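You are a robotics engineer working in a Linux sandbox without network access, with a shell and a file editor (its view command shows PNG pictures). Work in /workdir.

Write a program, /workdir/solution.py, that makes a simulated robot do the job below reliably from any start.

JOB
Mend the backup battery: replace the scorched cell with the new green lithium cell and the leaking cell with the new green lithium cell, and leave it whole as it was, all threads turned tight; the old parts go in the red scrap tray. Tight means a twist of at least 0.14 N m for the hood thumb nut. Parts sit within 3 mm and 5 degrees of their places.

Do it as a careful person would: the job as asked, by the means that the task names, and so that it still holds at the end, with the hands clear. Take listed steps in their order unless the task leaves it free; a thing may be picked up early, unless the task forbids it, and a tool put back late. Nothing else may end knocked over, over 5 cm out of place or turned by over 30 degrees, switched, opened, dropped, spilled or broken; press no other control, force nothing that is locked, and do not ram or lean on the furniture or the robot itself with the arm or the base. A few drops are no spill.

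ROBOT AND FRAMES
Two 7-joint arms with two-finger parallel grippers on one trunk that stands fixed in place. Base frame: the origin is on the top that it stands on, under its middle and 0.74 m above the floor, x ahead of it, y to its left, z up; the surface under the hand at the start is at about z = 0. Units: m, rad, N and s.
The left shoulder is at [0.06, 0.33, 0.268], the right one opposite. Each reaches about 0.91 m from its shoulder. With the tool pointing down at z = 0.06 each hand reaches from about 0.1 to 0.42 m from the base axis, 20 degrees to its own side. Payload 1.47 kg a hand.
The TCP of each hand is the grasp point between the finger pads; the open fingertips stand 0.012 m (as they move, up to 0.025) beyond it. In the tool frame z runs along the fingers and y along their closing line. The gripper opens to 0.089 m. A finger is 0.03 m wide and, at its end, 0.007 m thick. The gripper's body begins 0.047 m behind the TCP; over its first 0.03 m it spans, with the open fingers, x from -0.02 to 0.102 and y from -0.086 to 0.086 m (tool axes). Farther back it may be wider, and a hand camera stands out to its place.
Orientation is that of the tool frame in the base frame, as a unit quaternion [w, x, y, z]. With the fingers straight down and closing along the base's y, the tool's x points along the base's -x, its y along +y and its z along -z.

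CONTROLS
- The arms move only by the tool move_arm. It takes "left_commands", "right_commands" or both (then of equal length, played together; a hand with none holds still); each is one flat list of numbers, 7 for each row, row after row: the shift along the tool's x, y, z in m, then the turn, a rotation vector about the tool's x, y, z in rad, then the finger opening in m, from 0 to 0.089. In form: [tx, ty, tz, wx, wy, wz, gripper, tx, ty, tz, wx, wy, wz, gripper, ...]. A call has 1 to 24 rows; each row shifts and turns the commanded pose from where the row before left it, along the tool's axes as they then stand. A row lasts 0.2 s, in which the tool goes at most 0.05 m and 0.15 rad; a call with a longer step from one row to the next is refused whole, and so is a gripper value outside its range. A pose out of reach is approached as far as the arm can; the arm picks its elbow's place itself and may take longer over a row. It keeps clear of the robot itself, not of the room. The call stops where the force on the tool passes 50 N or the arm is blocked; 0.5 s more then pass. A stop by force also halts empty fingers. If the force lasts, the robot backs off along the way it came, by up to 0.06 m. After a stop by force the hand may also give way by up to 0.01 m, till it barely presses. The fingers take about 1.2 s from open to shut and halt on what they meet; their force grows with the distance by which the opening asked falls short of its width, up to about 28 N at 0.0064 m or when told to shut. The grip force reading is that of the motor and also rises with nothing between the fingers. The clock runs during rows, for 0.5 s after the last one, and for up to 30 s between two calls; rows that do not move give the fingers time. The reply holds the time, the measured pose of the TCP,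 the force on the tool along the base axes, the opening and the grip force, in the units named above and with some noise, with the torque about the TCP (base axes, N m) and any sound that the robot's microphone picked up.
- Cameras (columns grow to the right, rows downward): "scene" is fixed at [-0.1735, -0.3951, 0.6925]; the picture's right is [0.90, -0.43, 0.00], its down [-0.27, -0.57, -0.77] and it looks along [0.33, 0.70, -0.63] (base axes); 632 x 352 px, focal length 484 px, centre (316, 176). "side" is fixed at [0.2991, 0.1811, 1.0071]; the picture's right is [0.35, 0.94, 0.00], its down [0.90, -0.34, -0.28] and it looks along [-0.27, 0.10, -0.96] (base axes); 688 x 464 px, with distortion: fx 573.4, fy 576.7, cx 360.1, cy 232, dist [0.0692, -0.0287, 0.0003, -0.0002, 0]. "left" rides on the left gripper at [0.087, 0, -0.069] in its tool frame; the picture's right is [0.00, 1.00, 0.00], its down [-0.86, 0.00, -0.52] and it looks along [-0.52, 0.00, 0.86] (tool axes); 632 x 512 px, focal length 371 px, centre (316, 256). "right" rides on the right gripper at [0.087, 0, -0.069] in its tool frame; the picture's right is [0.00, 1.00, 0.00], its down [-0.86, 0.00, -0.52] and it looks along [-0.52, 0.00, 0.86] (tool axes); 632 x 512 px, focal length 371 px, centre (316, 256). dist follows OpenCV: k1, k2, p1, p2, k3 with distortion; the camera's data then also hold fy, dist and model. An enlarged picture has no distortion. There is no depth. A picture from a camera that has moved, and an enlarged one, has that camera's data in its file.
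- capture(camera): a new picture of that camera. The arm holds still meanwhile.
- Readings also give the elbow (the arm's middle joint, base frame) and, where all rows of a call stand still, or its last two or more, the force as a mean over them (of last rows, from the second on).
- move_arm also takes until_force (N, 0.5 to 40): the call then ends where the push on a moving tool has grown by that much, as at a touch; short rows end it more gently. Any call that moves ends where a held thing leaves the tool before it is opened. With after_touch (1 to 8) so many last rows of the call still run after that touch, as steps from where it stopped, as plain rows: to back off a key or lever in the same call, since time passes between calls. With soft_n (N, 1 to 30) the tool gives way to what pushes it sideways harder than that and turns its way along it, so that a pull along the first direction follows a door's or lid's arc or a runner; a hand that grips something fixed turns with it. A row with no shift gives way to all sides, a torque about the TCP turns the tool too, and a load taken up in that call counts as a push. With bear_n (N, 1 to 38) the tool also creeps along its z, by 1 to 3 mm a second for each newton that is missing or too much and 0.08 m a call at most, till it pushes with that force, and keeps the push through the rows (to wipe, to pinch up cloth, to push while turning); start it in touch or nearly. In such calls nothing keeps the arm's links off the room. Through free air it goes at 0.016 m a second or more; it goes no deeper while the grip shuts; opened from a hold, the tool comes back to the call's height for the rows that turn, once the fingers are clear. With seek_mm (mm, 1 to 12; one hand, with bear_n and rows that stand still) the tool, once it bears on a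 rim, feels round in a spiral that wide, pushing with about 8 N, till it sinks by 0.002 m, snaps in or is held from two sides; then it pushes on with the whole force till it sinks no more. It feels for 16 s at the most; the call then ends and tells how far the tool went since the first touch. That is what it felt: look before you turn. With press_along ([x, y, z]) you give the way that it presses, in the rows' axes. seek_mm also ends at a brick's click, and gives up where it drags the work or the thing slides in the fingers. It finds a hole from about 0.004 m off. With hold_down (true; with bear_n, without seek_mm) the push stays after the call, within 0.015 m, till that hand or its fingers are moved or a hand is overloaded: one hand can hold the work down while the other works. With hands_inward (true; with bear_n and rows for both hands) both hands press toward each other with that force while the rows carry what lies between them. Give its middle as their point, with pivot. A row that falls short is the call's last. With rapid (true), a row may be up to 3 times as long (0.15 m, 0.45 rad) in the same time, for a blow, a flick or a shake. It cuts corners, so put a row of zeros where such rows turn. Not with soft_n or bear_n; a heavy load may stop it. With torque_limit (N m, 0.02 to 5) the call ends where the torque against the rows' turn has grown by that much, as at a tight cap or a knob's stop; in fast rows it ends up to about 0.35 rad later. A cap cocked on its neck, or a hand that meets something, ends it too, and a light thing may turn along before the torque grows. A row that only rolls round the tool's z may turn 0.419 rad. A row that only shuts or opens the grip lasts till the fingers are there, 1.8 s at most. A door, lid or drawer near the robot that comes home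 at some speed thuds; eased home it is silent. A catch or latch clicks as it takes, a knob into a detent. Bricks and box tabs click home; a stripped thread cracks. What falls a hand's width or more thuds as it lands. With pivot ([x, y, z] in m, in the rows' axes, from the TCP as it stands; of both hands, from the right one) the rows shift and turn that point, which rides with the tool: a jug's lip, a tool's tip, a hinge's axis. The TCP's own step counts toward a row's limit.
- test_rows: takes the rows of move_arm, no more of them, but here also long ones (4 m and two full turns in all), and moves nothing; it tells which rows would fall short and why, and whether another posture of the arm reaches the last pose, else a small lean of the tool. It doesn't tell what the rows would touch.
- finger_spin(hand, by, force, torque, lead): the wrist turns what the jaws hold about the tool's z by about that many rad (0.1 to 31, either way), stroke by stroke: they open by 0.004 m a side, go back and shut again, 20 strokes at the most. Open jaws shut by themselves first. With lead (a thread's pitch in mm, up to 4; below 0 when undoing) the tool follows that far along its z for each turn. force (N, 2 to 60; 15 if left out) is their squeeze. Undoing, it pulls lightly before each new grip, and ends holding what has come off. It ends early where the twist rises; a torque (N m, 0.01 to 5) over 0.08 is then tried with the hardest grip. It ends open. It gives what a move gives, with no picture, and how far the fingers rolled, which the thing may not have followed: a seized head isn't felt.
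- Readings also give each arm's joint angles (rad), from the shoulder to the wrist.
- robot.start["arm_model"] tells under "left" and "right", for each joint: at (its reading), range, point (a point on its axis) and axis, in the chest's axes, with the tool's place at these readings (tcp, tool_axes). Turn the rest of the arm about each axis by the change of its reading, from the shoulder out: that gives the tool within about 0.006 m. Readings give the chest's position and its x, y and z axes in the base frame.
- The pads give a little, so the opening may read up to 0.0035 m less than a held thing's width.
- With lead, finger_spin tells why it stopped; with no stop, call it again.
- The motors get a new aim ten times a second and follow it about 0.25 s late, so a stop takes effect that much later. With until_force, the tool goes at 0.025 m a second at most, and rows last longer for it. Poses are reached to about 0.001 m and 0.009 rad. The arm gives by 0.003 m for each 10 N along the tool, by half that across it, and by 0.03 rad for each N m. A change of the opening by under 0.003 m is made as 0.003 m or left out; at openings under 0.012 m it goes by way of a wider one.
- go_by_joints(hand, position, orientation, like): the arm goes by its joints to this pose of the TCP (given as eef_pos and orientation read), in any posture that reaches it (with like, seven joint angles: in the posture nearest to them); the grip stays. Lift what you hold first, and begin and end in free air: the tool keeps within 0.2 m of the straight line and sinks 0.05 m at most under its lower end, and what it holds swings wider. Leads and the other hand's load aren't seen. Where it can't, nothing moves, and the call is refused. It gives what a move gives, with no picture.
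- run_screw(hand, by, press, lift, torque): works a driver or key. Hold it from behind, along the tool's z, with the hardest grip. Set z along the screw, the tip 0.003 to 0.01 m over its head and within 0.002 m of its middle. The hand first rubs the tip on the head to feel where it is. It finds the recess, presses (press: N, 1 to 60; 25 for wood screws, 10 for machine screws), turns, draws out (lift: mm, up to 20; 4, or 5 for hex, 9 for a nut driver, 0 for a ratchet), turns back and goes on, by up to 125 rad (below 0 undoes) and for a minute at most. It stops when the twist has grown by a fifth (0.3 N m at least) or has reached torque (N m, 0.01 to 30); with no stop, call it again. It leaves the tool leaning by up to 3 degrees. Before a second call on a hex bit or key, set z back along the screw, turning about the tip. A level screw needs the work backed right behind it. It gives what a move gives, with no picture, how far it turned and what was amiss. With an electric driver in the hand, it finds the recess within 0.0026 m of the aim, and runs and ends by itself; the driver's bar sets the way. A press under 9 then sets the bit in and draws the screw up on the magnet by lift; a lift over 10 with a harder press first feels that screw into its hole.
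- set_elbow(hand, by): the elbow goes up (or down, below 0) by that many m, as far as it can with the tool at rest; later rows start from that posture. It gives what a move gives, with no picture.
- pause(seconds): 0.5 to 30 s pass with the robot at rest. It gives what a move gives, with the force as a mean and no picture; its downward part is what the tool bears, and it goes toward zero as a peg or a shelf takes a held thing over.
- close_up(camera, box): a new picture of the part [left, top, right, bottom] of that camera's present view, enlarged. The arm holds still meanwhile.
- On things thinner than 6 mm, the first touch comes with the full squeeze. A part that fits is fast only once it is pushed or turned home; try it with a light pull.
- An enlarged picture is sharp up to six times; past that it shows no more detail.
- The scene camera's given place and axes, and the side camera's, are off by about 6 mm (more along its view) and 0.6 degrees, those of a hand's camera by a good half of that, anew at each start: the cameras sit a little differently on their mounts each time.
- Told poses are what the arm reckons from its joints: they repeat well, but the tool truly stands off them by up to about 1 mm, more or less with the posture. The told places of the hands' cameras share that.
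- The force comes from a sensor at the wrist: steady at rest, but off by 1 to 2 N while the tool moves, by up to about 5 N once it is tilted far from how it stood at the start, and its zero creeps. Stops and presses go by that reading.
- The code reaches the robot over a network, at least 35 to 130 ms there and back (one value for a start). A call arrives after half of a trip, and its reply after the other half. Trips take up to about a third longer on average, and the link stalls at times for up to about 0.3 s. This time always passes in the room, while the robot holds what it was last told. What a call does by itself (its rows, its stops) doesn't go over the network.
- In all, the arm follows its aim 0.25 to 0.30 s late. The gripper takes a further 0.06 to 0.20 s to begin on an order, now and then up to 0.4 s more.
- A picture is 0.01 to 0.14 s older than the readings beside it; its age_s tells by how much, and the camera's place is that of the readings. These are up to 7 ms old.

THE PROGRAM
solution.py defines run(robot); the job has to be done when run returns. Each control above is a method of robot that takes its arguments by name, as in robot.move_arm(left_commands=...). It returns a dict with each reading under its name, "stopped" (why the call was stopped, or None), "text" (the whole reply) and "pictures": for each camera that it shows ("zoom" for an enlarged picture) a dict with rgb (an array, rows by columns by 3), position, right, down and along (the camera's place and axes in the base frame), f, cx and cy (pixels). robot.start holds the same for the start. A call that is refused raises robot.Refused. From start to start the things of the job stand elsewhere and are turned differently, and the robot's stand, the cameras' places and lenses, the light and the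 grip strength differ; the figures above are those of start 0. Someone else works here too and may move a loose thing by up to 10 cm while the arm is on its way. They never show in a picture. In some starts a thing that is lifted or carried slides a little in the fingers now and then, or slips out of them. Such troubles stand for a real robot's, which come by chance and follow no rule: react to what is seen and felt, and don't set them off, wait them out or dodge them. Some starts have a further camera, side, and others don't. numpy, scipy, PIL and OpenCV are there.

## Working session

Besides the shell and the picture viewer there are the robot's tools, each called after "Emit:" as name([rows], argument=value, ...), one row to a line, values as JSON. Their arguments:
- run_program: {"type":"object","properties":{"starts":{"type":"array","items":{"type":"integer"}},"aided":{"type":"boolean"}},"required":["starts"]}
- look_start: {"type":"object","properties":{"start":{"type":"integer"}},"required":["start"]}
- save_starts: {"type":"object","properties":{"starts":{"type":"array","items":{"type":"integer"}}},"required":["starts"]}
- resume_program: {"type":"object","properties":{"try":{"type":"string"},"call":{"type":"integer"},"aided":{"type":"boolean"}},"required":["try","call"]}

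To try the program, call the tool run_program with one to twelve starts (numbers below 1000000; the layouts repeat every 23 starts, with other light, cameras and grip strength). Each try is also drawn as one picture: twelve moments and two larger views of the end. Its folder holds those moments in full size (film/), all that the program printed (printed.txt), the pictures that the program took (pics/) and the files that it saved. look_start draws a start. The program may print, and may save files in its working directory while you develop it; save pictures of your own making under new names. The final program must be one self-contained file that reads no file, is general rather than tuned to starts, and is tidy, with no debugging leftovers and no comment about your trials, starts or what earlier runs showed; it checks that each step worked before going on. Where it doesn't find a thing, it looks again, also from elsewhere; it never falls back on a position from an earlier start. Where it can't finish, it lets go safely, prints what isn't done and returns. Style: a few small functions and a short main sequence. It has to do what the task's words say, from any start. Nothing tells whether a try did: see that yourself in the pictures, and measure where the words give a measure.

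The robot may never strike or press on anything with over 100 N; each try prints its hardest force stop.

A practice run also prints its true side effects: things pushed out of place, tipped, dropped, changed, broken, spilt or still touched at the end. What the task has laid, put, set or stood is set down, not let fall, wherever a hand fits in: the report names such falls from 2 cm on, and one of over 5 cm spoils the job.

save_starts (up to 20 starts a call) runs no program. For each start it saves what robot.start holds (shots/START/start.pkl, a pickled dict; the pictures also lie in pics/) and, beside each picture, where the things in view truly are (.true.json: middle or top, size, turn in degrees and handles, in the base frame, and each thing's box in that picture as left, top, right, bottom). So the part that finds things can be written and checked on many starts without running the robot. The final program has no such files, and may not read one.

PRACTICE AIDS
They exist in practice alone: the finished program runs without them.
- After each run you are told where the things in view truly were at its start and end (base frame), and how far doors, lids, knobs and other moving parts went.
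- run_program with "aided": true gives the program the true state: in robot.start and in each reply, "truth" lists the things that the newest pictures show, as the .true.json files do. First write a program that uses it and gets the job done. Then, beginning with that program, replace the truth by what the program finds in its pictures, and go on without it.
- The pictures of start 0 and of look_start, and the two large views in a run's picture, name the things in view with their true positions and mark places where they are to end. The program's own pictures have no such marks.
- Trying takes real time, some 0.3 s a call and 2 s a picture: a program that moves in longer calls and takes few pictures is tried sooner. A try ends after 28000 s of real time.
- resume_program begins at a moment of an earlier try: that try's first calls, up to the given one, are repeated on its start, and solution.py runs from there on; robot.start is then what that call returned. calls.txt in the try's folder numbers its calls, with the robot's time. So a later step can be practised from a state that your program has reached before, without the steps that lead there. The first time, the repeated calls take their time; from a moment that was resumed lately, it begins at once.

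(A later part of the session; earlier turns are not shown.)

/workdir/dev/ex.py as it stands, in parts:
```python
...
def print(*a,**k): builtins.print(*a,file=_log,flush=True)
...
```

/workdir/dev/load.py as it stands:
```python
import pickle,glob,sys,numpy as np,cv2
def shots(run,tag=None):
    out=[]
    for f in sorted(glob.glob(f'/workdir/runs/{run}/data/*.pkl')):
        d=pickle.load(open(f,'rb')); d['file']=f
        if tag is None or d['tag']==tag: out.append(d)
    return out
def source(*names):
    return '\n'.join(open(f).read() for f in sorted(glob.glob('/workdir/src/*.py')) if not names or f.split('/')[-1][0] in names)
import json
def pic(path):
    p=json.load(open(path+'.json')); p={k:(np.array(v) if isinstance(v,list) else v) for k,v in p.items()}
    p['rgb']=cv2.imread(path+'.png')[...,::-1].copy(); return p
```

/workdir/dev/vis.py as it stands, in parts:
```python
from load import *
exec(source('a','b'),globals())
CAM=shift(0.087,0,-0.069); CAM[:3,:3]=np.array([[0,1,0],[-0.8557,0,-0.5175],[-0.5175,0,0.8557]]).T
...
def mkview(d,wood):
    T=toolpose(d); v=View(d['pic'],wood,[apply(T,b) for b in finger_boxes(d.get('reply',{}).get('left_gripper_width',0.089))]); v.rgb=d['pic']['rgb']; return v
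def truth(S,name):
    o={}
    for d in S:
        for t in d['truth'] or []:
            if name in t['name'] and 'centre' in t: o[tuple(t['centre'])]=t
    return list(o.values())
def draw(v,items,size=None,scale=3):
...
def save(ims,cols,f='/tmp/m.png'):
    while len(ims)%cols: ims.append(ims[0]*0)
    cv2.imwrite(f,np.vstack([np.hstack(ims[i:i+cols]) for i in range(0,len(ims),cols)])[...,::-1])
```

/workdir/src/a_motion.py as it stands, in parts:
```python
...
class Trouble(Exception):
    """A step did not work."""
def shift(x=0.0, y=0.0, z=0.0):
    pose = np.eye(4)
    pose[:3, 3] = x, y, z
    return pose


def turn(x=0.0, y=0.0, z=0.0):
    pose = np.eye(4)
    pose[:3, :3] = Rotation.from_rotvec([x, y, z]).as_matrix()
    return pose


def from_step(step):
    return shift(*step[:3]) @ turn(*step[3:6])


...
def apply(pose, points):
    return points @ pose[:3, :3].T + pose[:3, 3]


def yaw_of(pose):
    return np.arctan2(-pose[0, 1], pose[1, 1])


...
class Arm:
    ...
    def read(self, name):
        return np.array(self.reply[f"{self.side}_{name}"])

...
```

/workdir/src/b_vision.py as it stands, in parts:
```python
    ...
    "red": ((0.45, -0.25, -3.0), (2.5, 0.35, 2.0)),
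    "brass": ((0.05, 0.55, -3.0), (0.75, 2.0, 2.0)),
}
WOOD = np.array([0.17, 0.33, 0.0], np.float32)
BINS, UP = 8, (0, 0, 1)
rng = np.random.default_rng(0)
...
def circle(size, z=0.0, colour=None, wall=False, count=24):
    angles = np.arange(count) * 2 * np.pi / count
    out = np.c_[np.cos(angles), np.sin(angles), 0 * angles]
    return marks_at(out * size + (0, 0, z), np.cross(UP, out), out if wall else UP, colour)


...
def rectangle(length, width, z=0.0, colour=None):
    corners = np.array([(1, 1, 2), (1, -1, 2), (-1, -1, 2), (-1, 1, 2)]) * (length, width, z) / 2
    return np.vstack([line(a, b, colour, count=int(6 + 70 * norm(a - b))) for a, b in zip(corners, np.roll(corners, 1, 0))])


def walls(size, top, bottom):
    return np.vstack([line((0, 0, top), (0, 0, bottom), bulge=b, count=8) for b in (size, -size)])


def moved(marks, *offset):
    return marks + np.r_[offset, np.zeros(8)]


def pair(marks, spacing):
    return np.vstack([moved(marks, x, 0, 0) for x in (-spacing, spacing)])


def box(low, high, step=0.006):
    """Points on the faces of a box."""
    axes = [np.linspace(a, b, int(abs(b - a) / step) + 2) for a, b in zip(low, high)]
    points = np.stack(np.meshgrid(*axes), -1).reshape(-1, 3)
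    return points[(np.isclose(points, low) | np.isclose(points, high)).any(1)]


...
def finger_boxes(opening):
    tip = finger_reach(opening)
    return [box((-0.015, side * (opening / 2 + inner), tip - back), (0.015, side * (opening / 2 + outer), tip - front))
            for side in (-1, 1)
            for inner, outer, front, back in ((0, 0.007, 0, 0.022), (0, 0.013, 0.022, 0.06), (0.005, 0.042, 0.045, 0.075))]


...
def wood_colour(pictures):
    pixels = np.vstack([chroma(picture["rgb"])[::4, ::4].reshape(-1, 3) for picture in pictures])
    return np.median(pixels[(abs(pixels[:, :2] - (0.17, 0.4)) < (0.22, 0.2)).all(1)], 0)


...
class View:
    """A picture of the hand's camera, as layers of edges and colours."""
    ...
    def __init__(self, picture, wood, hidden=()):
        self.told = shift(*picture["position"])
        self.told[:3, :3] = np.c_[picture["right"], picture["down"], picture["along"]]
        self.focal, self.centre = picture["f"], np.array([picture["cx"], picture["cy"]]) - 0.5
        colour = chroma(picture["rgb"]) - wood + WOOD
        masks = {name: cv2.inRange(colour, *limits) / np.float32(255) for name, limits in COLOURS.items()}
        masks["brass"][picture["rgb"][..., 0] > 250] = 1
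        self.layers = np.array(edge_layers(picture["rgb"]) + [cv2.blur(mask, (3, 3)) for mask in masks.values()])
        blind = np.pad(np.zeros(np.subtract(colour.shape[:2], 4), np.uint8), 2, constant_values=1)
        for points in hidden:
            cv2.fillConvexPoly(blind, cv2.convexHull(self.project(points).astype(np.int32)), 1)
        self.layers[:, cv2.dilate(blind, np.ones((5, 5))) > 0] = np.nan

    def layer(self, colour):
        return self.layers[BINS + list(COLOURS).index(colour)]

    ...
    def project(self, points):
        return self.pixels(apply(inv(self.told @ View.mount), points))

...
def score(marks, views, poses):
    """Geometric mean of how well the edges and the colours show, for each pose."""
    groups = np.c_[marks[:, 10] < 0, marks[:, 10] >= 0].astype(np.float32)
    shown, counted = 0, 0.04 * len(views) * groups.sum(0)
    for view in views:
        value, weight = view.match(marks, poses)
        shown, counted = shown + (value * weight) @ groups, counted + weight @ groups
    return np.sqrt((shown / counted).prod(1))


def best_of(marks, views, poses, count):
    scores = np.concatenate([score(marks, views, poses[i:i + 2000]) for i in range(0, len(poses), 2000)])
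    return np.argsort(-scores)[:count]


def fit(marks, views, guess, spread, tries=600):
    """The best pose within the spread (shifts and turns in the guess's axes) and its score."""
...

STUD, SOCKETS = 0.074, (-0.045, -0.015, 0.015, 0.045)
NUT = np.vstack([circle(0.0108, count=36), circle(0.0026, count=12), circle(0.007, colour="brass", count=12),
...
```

View /tmp/m.png

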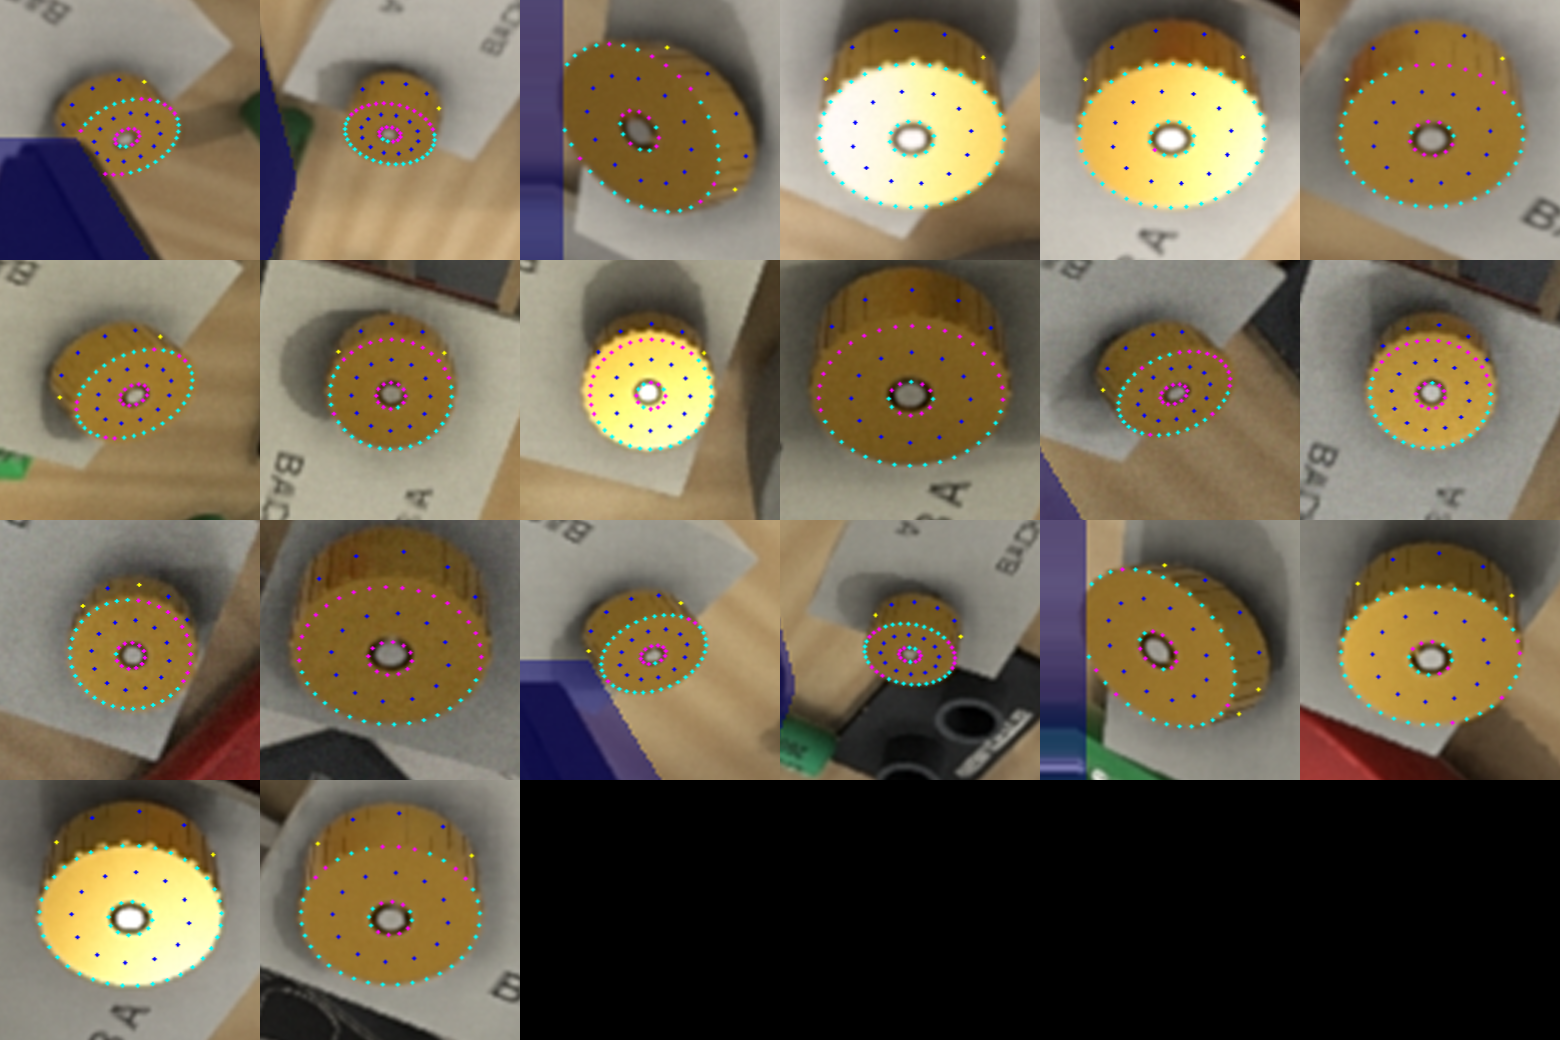

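```bash
cd /workdir; python - <<'EOF'
s=open('src/b_vision.py').read()
i=s.index('STUD, SOCKETS')
s=s[:i].rstrip()+'\n'
s=s.replace('''    "brass": ((0.05, 0.55, -3.0), (0.75, 2.0, 2.0)),
''','''    "brass": ((0.05, 0.55, -3.0), (0.75, 2.0, 2.0)),
    "not wood": ((0.07, 0.19, -5.0), (0.28, 0.48, 2.0)),
''')
s=s.replace('''        masks["brass"][picture["rgb"][..., 0] > 250] = 1
''','''        masks["brass"][picture["rgb"][..., 0] > 250] = 1
        masks["not wood"] = 1 - masks["not wood"]
''')
s+='''

def calibrate(views, nuts):
    """Finds how the camera sits on its mount, from two nuts seen in many views."""
    values = np.r_[np.zeros(6), np.ravel(nuts)]
    for reach in (0.014, 0.004):
        View.mount, sights = from_step(values), []
        for view, i in itertools.product(views, (6, 9)):
            pose, quality = fit(NUT, [view], shift(*values[i:i + 3]), [reach] * 3 + [0] * 3, 2500)
            if quality > 0.6:
                sights.append((view, i, view.project(pose[:3, 3])))

        def misses(trial):
            View.mount = from_step(trial)
            pixels = [view.project(trial[i:i + 3]) - pixel for view, i, pixel in sights]
            return np.r_[np.ravel(pixels) / 0.4, trial[:6] / 0.006, (trial[8::3] - NUT_TOP) / 0.0006]

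        values = least_squares(misses, values, x_scale=0.001, loss="soft_l1").x
    if len(sights) < 8 or np.percentile(abs(misses(values)), 80) > 2.5:
        raise Trouble("the views of the battery do not agree")
    note("calibrated", len(sights), values[:6] * 1000, np.percentile(abs(misses(values)), [50, 80, 100]), norm(values[6:8] - values[9:11]))
'''
open('src/b_vision.py','w').write(s)
EOF
cat > src/c_room.py <<'EOF'


STUD, NUT_TOP, SOCKETS, PITCH = 0.074, 0.107, (-0.045, -0.015, 0.015, 0.045), 0.0008
NUT = np.vstack([circle(0.0109, count=32), circle(0.0109, -0.013, wall=True), circle(0.0024, count=12),
                 circle(0.007, colour="brass", count=12), circle(0.0105, -0.0065, "brass", True, 12)])
HOOD = np.vstack([rectangle(0.176, 0.052), pair(circle(0.003, count=10), STUD), rectangle(0.168, 0.044, colour="grey")])
BOARD = np.vstack([rectangle(0.168, 0.038), pair(circle(0.005, 0.0144, count=16), STUD),
                   rectangle(0.16, 0.032, colour="red"), circle(0.006, 0.012, "dark", count=8)])
CELL_TOP = np.vstack([circle(0.0072, -0.0006), circle(0.0036, count=12)])
NEW_CELL = np.vstack([CELL_TOP, walls(0.0092, -0.001, -0.065), circle(0.0054, -0.0006, "grey", count=12),
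                      *(circle(0.0092, z, wall=True, count=12) for z in (-0.003, -0.008)),
                      circle(0.0092, -0.0055, "dark", True),
                      *(circle(0.0092, z, "green", True, 12) for z in (-0.02, -0.04, -0.06))])
OLD_CELL = np.vstack([CELL_TOP, walls(0.0092, -0.001, -0.065), circle(0.0082, -0.0008, "green", count=12),
                      *(circle(0.0092, z, "not wood", True, 12) for z in (-0.005, -0.02, -0.04, -0.06))])
BASE = np.vstack([rectangle(0.176, 0.064, 0.008), rectangle(0.168, 0.058, 0.008, "dark")])
TRAY = np.vstack([rectangle(0.11, 0.13), rectangle(0.09, 0.11, -0.01, "red")])
LYING = shift(0.0325, 0, 0.0092) @ turn(y=np.pi / 2)

# kind: marks, length, width, depth below and height above its origin, height of the grip, width between the fingers
KINDS = {
    "nut": (NUT, 0.022, 0.022, 0.013, 0.0, 0.0145, 0.022),
    "hood": (HOOD, 0.176, 0.052, 0.023, 0.0, 0.005, 0.052),
    "board": (BOARD, 0.168, 0.038, 0.003, 0.015, 0.0275, 0.022),
    "new cell": (NEW_CELL, 0.0184, 0.0184, 0.065, 0.0, 0.003, 0.0184),
    "old cell": (OLD_CELL, 0.0184, 0.0184, 0.065, 0.0, 0.003, 0.0184),
    "battery": (BASE, 0.176, 0.064, 0.0, NUT_TOP, 0.099, 0.052),
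    "tray": (TRAY, 0.11, 0.13, 0.028, 0.0, 0.0, 0.0),
}


class Part:
    """A thing of the job. Its seat is its pose in the battery, if it has one."""

    def __init__(self, kind, seat=None):
        self.kind, self.seat, self.mounted, self.pose = kind, seat, seat is not None, None
        self.marks, self.length, self.breadth, self.depth, top, self.hold, self.width = KINDS[kind]
        self.half = np.array([self.length, self.breadth]) / 2
        self.body = box((*-self.half, -self.depth), (*self.half, top), 0.004)
        self.round, self.cell = self.length < 0.03, kind.endswith("cell")
        self.rests = [shift(z=self.depth)]
        if self.cell:
            self.rests += [shift(z=0.071), LYING, LYING, turn(y=np.pi)]

    def middle(self, pose=None):
        return apply(self.pose if pose is None else pose, np.array([0, 0, -self.depth / 2]))


def hand_points(opening):
    return np.vstack([*finger_boxes(opening), box((-0.02, -0.055, -0.077), (0.04, 0.055, -0.047)),
                      box((0.04, -0.023, -0.105), (0.118, 0.023, -0.052)),
                      box((-0.06, -0.048, -0.28), (0.048, 0.048, -0.077), 0.015)])


class Room:
    """Heights over the bench: space is free wherever a camera has seen bare wood through it."""
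    CORNER, STEP, SHAPE, TALL = np.array([-0.1, -0.5]), 0.004, (190, 310), 0.3
    GRID = np.stack(np.indices(SHAPE), -1) * STEP + CORNER

    def __init__(self, far_views, near_views=()):
        self.heights = np.full(self.SHAPE, self.TALL, np.float32)
        for view in far_views:
            self.carve(view, view.layer("dark") + view.layer("red"), 9, 0.024)
        for view in [*far_views, *near_views]:
            self.carve(view, view.layer("wood"), 5, 0.0)
        self.heights = cv2.morphologyEx(self.heights, cv2.MORPH_CLOSE, np.ones((3, 3)))
        column = norm(self.GRID - SHOULDER, axis=2)
        self.heights[column < 0.08] = np.minimum(self.heights[column < 0.08], 0.012)
        self.heights[(column < 0.046) | (norm(self.GRID, axis=2) < 0.05)] = self.TALL

    def carve(self, view, mask, least, floor):
        mask = cv2.morphologyEx(np.uint8(mask > 0.5), cv2.MORPH_OPEN, np.ones((least, least)))
        for z in np.arange(floor, min(self.TALL, view.told[2, 3] - 0.05), 0.008):
            pixels = view.project(np.dstack([self.GRID, np.full(self.SHAPE, z)])).astype(np.float32)
            self.heights[(cv2.remap(mask, pixels, None, cv2.INTER_NEAREST) > 0) & (self.heights > z)] = z

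    def cells(self, points):
        index = np.round((points[..., :2] - self.CORNER) / self.STEP).astype(int).clip(0, np.subtract(self.SHAPE, 1))
        return index[..., 0], index[..., 1]

    def stamp(self, parts, heights):
        for part in parts:
            points = apply(part.pose, part.body)
            np.maximum.at(heights, self.cells(points), points[:, 2])
        return heights

    def forget(self, parts):
        """Takes these parts out of the map; they are tracked on their own."""
        self.heights[cv2.dilate(self.stamp(parts, 0 * self.heights), np.ones((5, 5))) > 0] = 0

    def with_parts(self, parts, margin):
        size = 2 * round(margin / self.STEP) + 1
        return cv2.dilate(self.stamp(parts, self.heights.copy()), cv2.getStructuringElement(cv2.MORPH_ELLIPSE, (size, size)))

    def overlap(self, heights, points, poses):
        """How far the points would have to rise to pass clear at all these poses."""
        points = np.array([apply(pose, points) for pose in poses])
        return (heights[self.cells(points)] - points[..., 2]).max()


def search(marks, views, room, rests, allowed):
    """Likely poses of a part that rests anywhere on the bench, best first and well apart."""
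    places = room.GRID[(room.heights > 0) & (room.heights < 0.17)]
    poses = np.array(rests)[rng.integers(len(rests), size=40000)]
    spots = np.tile(np.eye(4), (len(poses), 1, 1))
    spots[:, :3, :3] = Rotation.from_rotvec(np.outer(rng.uniform(0, 2 * np.pi, len(poses)), UP)).as_matrix()
    spots[:, :2, 3] = places[rng.integers(len(places), size=len(poses))] + rng.uniform(-0.002, 0.002, (len(poses), 2))
    poses = spots @ poses
    colours = marks[marks[:, 10] >= 0]
    poses = poses[best_of(colours[::len(colours) // 16], views, poses, 3000)]
    seeds = []
    for pose in poses[best_of(marks, views, poses, 600)]:
        if len(seeds) < 6 and allowed(pose) and all(norm(pose[:3, 3] - seed[:3, 3]) > 0.015 for seed in seeds):
            seeds.append(pose)
    return seeds
EOF
python - <<'EOF'
s=open('/workdir/src/b_vision.py').read()
s=s.replace('''    groups = np.c_[marks[:, 10] < 0, marks[:, 10] >= 0].astype(np.float32)
''','''    groups = np.float32([group for group in (marks[:, 10] < 0, marks[:, 10] >= 0) if group.any()]).T
''')
open('/workdir/src/b_vision.py','w').write(s)
s=open('/workdir/dev/vis.py').read()
s=s.replace("exec(source('a','b'),globals())","""def note(*a): print(*[np.round(x,4 if np.max(np.abs(x))<1 else 2) if isinstance(x,(float,np.ndarray,np.floating)) else x for x in a])
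exec(source('a','b','c'),globals())""")
open('/workdir/dev/vis.py','w').write(s)
EOF
cat > /tmp/t7.py <<'EOF'
import sys,time; sys.path.insert(0,'/workdir/dev')
from vis import *
ims=[];maps=[]
for run in ('018_start23','018_start32','019_start15','019_start22'):
    S=shots(run); wood=wood_colour([d['pic'] for d in S if d['tag']=='survey']); View.mount=np.eye(4)
    t=time.time(); V=[mkview(d,wood) for d in S if d['tag']=='survey']; C=[mkview(d,wood) for d in S if d['tag']=='calib']
    room=Room(V); print(run,'room',round(time.time()-t,1)); t=time.time()
    M=np.vstack([BASE,moved(HOOD,0,0,0.094),pair(moved(NUT,0,0,NUT_TOP),STUD)])
    def find(name,M,rests,V,spread,allowed=lambda p:True):
        t=time.time(); seeds=search(M,V,room,rests,allowed); t1=time.time()-t
        F=sorted([fit(M,V,s,spread,300) for s in seeds],key=lambda f:-f[1])
        print('  ',name,'%.1f %.1f'%(t1,time.time()-t),*['(%.0f %.0f %.0f y%.0f z%.1f: %.2f)'%(*f[0][:3,3]*1000,np.degrees(yaw_of(f[0])),f[0][2,2],f[1]) for f in F]); return F
    B=find('battery',M,[np.eye(4)],V,[0.015,0.012,0.004,0,0,0.15])[0][0]
    t=time.time(); calibrate(V+C,[apply(B,np.array([s,0,NUT_TOP])) for s in (-STUD,STUD)]); print('   calib',time.time()-t)
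    room=Room(V,C)
    B=find('battery',M,[np.eye(4)],V,[0.015,0.012,0.004,0,0,0.15])[0][0]
    print('   truth',[(t['centre'],t['yaw']) for n in('base','tray') for t in truth(S,n)],[t['centre'] for t in truth(S,'green') if t['centre'][2]!=0.043])
    T=find('tray',TRAY,[shift(z=0.028)],V,[0.015,0.015,0.003,0,0,0.4])[0][0]
    F=find('cell',NEW_CELL,Part('new cell').rests,V,[0.008,0.008,0.012,0.3,0.3,0],lambda p:(abs(apply(inv(B),p[:3,3])[:2])>(0.09,0.035)).any())
    maps.append(cv2.resize(cv2.applyColorMap((np.sqrt(room.heights/0.3)*255).clip(0,255).astype(np.uint8),cv2.COLORMAP_TURBO)[::-1,::-1,::-1],(780,480),interpolation=cv2.INTER_NEAREST))
    K=[mkview(d,wood) for d in S if d['tag']=='cells' and d['pic']['f']<400]
    for f in F[:2]:
        P,q=fit(NEW_CELL,K,f[0],[0.004,0.004,0.004,0.1,0.1,0]); print('    near',(P[:3,3]*1000).round(1),P[:3,2].round(2),q)
        v=max(K,key=lambda v:score(NEW_CELL,[v],P[None])[0]); ims.append(draw(v,[(NEW_CELL,P)],(390,390)))
save(ims,4,'/tmp/a.png'); save(maps,2,'/tmp/b.png')
cv2.imwrite('/tmp/m.png',np.vstack([cv2.imread('/tmp/a.png'),cv2.imread('/tmp/b.png')]))
EOF
python /tmp/t7.py
```

```text
018_start23 room 3.9
   battery 4.5 9.5 (161 167 -2 y-100 z1.0: 0.54) (161 167 -2 y-100 z1.0: 0.54) (166 167 -1 y-97 z1.0: 0.43) (160 158 -0 y80 z1.0: 0.36) (146 172 -2 y67 z1.0: 0.31) (154 129 -1 y80 z1.0: 0.29)
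calibrated 22 [-0.94  0.69 -0.71 -0.29  0.8   2.67] [0.48 1.05 3.19] 0.1479
   calib 4.560896873474121
   battery 3.9 8.2 (161 168 -0 y80 z1.0: 0.55) (166 167 0 y-96 z1.0: 0.43) (161 162 2 y-100 z1.0: 0.40) (157 143 0 y80 z1.0: 0.32) (165 189 0 y-100 z1.0: 0.31) (143 174 -0 y65 z1.0: 0.30)
   truth [([0.161, 0.168, 0.054], -100.0), ([0.232, -0.02, 0.014], -94.0)] [[0.207, 0.379, 0.033], [0.131, 0.492, 0.033]]
   tray 1.9 3.6 (232 -21 26 y-94 z1.0: 0.81) (232 -20 26 y86 z1.0: 0.81) (233 -21 26 y86 z1.0: 0.81) (232 -23 25 y-93 z1.0: 0.76) (228 -20 26 y-93 z1.0: 0.70) (247 -21 27 y86 z1.0: 0.64)
   cell 2.5 5.3 (207 379 64 y167 z1.0: 0.45) (131 492 65 y-87 z1.0: 0.39) (186 -182 8 y-179 z-0.0: 0.38) (223 495 10 y119 z-1.0: 0.31) (228 445 10 y139 z-0.9: 0.31) (369 280 67 y120 z1.0: 0.27)
    near [207.5 379.   65.2] [0.01 0.04 1.  ] 0.568764
    near [132.1 492.2  64.7] [0.05 0.   1.  ] 0.5407578
018_start32 room 3.2
   battery 3.5 7.3 (82 150 4 y-106 z1.0: 0.45) (81 147 4 y74 z1.0: 0.42) (78 149 2 y-106 z1.0: 0.40) (85 158 4 y-106 z1.0: 0.33) (77 130 4 y-105 z1.0: 0.30) (71 111 4 y74 z1.0: 0.28)
calibrated 12 [-0.16 -2.13  7.69  1.02 -1.51 -4.07] [0.44 0.76 2.79] 0.1483
   calib 3.084761619567871
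   battery 3.9 7.9 (83 149 -0 y-106 z1.0: 0.51) (86 149 2 y-106 z1.0: 0.44) (85 152 2 y75 z1.0: 0.43) (77 128 -0 y74 z1.0: 0.32) (90 175 0 y75 z1.0: 0.31) (70 101 -0 y-106 z1.0: 0.29)
   truth [([0.083, 0.149, 0.054], -106.0), ([0.268, -0.038, 0.014], -112.0)] [[0.235, 0.35, 0.033], [0.189, 0.41, 0.039]]
   tray 1.7 2.9 (268 -38 26 y-111 z1.0: 0.78) (268 -38 26 y69 z1.0: 0.78) (268 -38 26 y-111 z1.0: 0.78) (268 -37 26 y68 z1.0: 0.77) (281 -42 27 y69 z1.0: 0.61) (255 -32 26 y68 z1.0: 0.59)
   cell 2.0 3.6 (188 410 71 y-142 z1.0: 0.47) (235 350 65 y-57 z1.0: 0.46) (185 410 -7 y-5 z-1.0: 0.41) (183 -231 4 y-179 z-0.2: 0.37) (234 351 -6 y-113 z-1.0: 0.35) (269 -234 2 y-6 z-0.3: 0.34)
    near [188.2 410.4  70.4] [ 0.01 -0.    1.  ] 0.60788786
    near [235.1 350.3  64.4] [0.03 0.03 1.  ] 0.5909541
019_start15 room 4.2
   battery 5.5 9.2 (277 94 4 y109 z1.0: 0.36) (277 94 4 y109 z1.0: 0.36) (277 96 4 y109 z1.0: 0.35) (290 96 3 y105 z1.0: 0.28) (270 91 4 y-79 z1.0: 0.27) (270 117 4 y110 z1.0: 0.23)
calibrated 21 [ 3.51 -3.37  7.96  2.79  5.28 -5.13] [0.45 0.93 4.9 ] 0.148
   calib 2.91530704498291
   battery 3.1 6.7 (281 91 -0 y-72 z1.0: 0.54) (281 90 -0 y108 z1.0: 0.54) (280 92 -1 y108 z1.0: 0.51) (286 93 -0 y112 z1.0: 0.37) (270 86 -0 y117 z1.0: 0.31) (289 66 0 y108 z1.0: 0.30)
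   truth [([0.281, 0.09, 0.054], -72.0), ([0.236, -0.091, 0.014], -93.0)] [[0.15, 0.251, 0.009], [0.25, 0.392, 0.009]]
   tray 1.6 3.1 (236 -91 26 y-93 z1.0: 0.73) (239 -91 27 y87 z1.0: 0.63) (225 -91 26 y88 z1.0: 0.59) (235 -99 25 y-93 z1.0: 0.57) (227 -81 26 y177 z1.0: 0.52) (209 -90 26 y88 z1.0: 0.49)
   cell 2.2 4.4 (118 245 8 y-169 z-0.0: 0.44) (258 423 9 y75 z-0.0: 0.42) (116 251 5 y-177 z-0.1: 0.39) (188 -279 7 y-179 z-0.0: 0.37) (235 346 1 y-108 z-0.2: 0.37) (268 -282 2 y-5 z-0.2: 0.34)
    near [117.7 244.8   8.3] [-0.98 -0.19  0.02] 0.5010604
    near [257.8 422.4   8.8] [ 0.24  0.97 -0.04] 0.522743
019_start22 room 3.9
   battery 3.2 7.5 (277 83 -0 y97 z1.0: 0.47) (277 83 -0 y97 z1.0: 0.47) (278 84 -3 y-86 z1.0: 0.40) (277 98 4 y98 z1.0: 0.32) (290 86 -0 y108 z1.0: 0.28) (357 -13 -0 y-18 z1.0: 0.24)
calibrated 24 [ 0.9  -1.49 -3.81  0.76  0.35 -4.24] [0.53 0.83 2.46] 0.1479
   calib 3.5453903675079346
   battery 3.4 8.4 (278 83 -0 y-82 z1.0: 0.54) (279 77 -0 y98 z1.0: 0.40) (274 83 -1 y-86 z1.0: 0.37) (290 84 -1 y-92 z1.0: 0.32) (276 104 0 y98 z1.0: 0.32) (283 50 0 y98 z1.0: 0.28)
   truth [([0.278, 0.083, 0.054], -82.0), ([0.135, -0.054, 0.014], 164.0)] [[0.13, 0.259, 0.009], [0.261, 0.347, 0.009]]
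   tray 2.1 3.8 (135 -55 25 y-17 z1.0: 0.75) (134 -59 25 y-16 z1.0: 0.65) (124 -59 28 y-106 z1.0: 0.60) (128 -44 27 y74 z1.0: 0.59) (123 -51 25 y-17 z1.0: 0.54) (145 -65 28 y74 z1.0: 0.53)
   cell 2.3 4.7 (219 346 7 y-180 z-0.0: 0.46) (214 345 2 y-177 z-0.1: 0.46) (98 258 11 y-176 z0.1: 0.44) (293 347 9 y0 z0.0: 0.41) (183 -280 7 y-178 z-0.0: 0.38) (187 -284 3 y-173 z-0.1: 0.37)
    near [219.9 347.2   8.1] [-1.    0.01 -0.02] 0.52685195
    near [218.3 346.    3. ] [-0.99 -0.03 -0.12] 0.49493173
```

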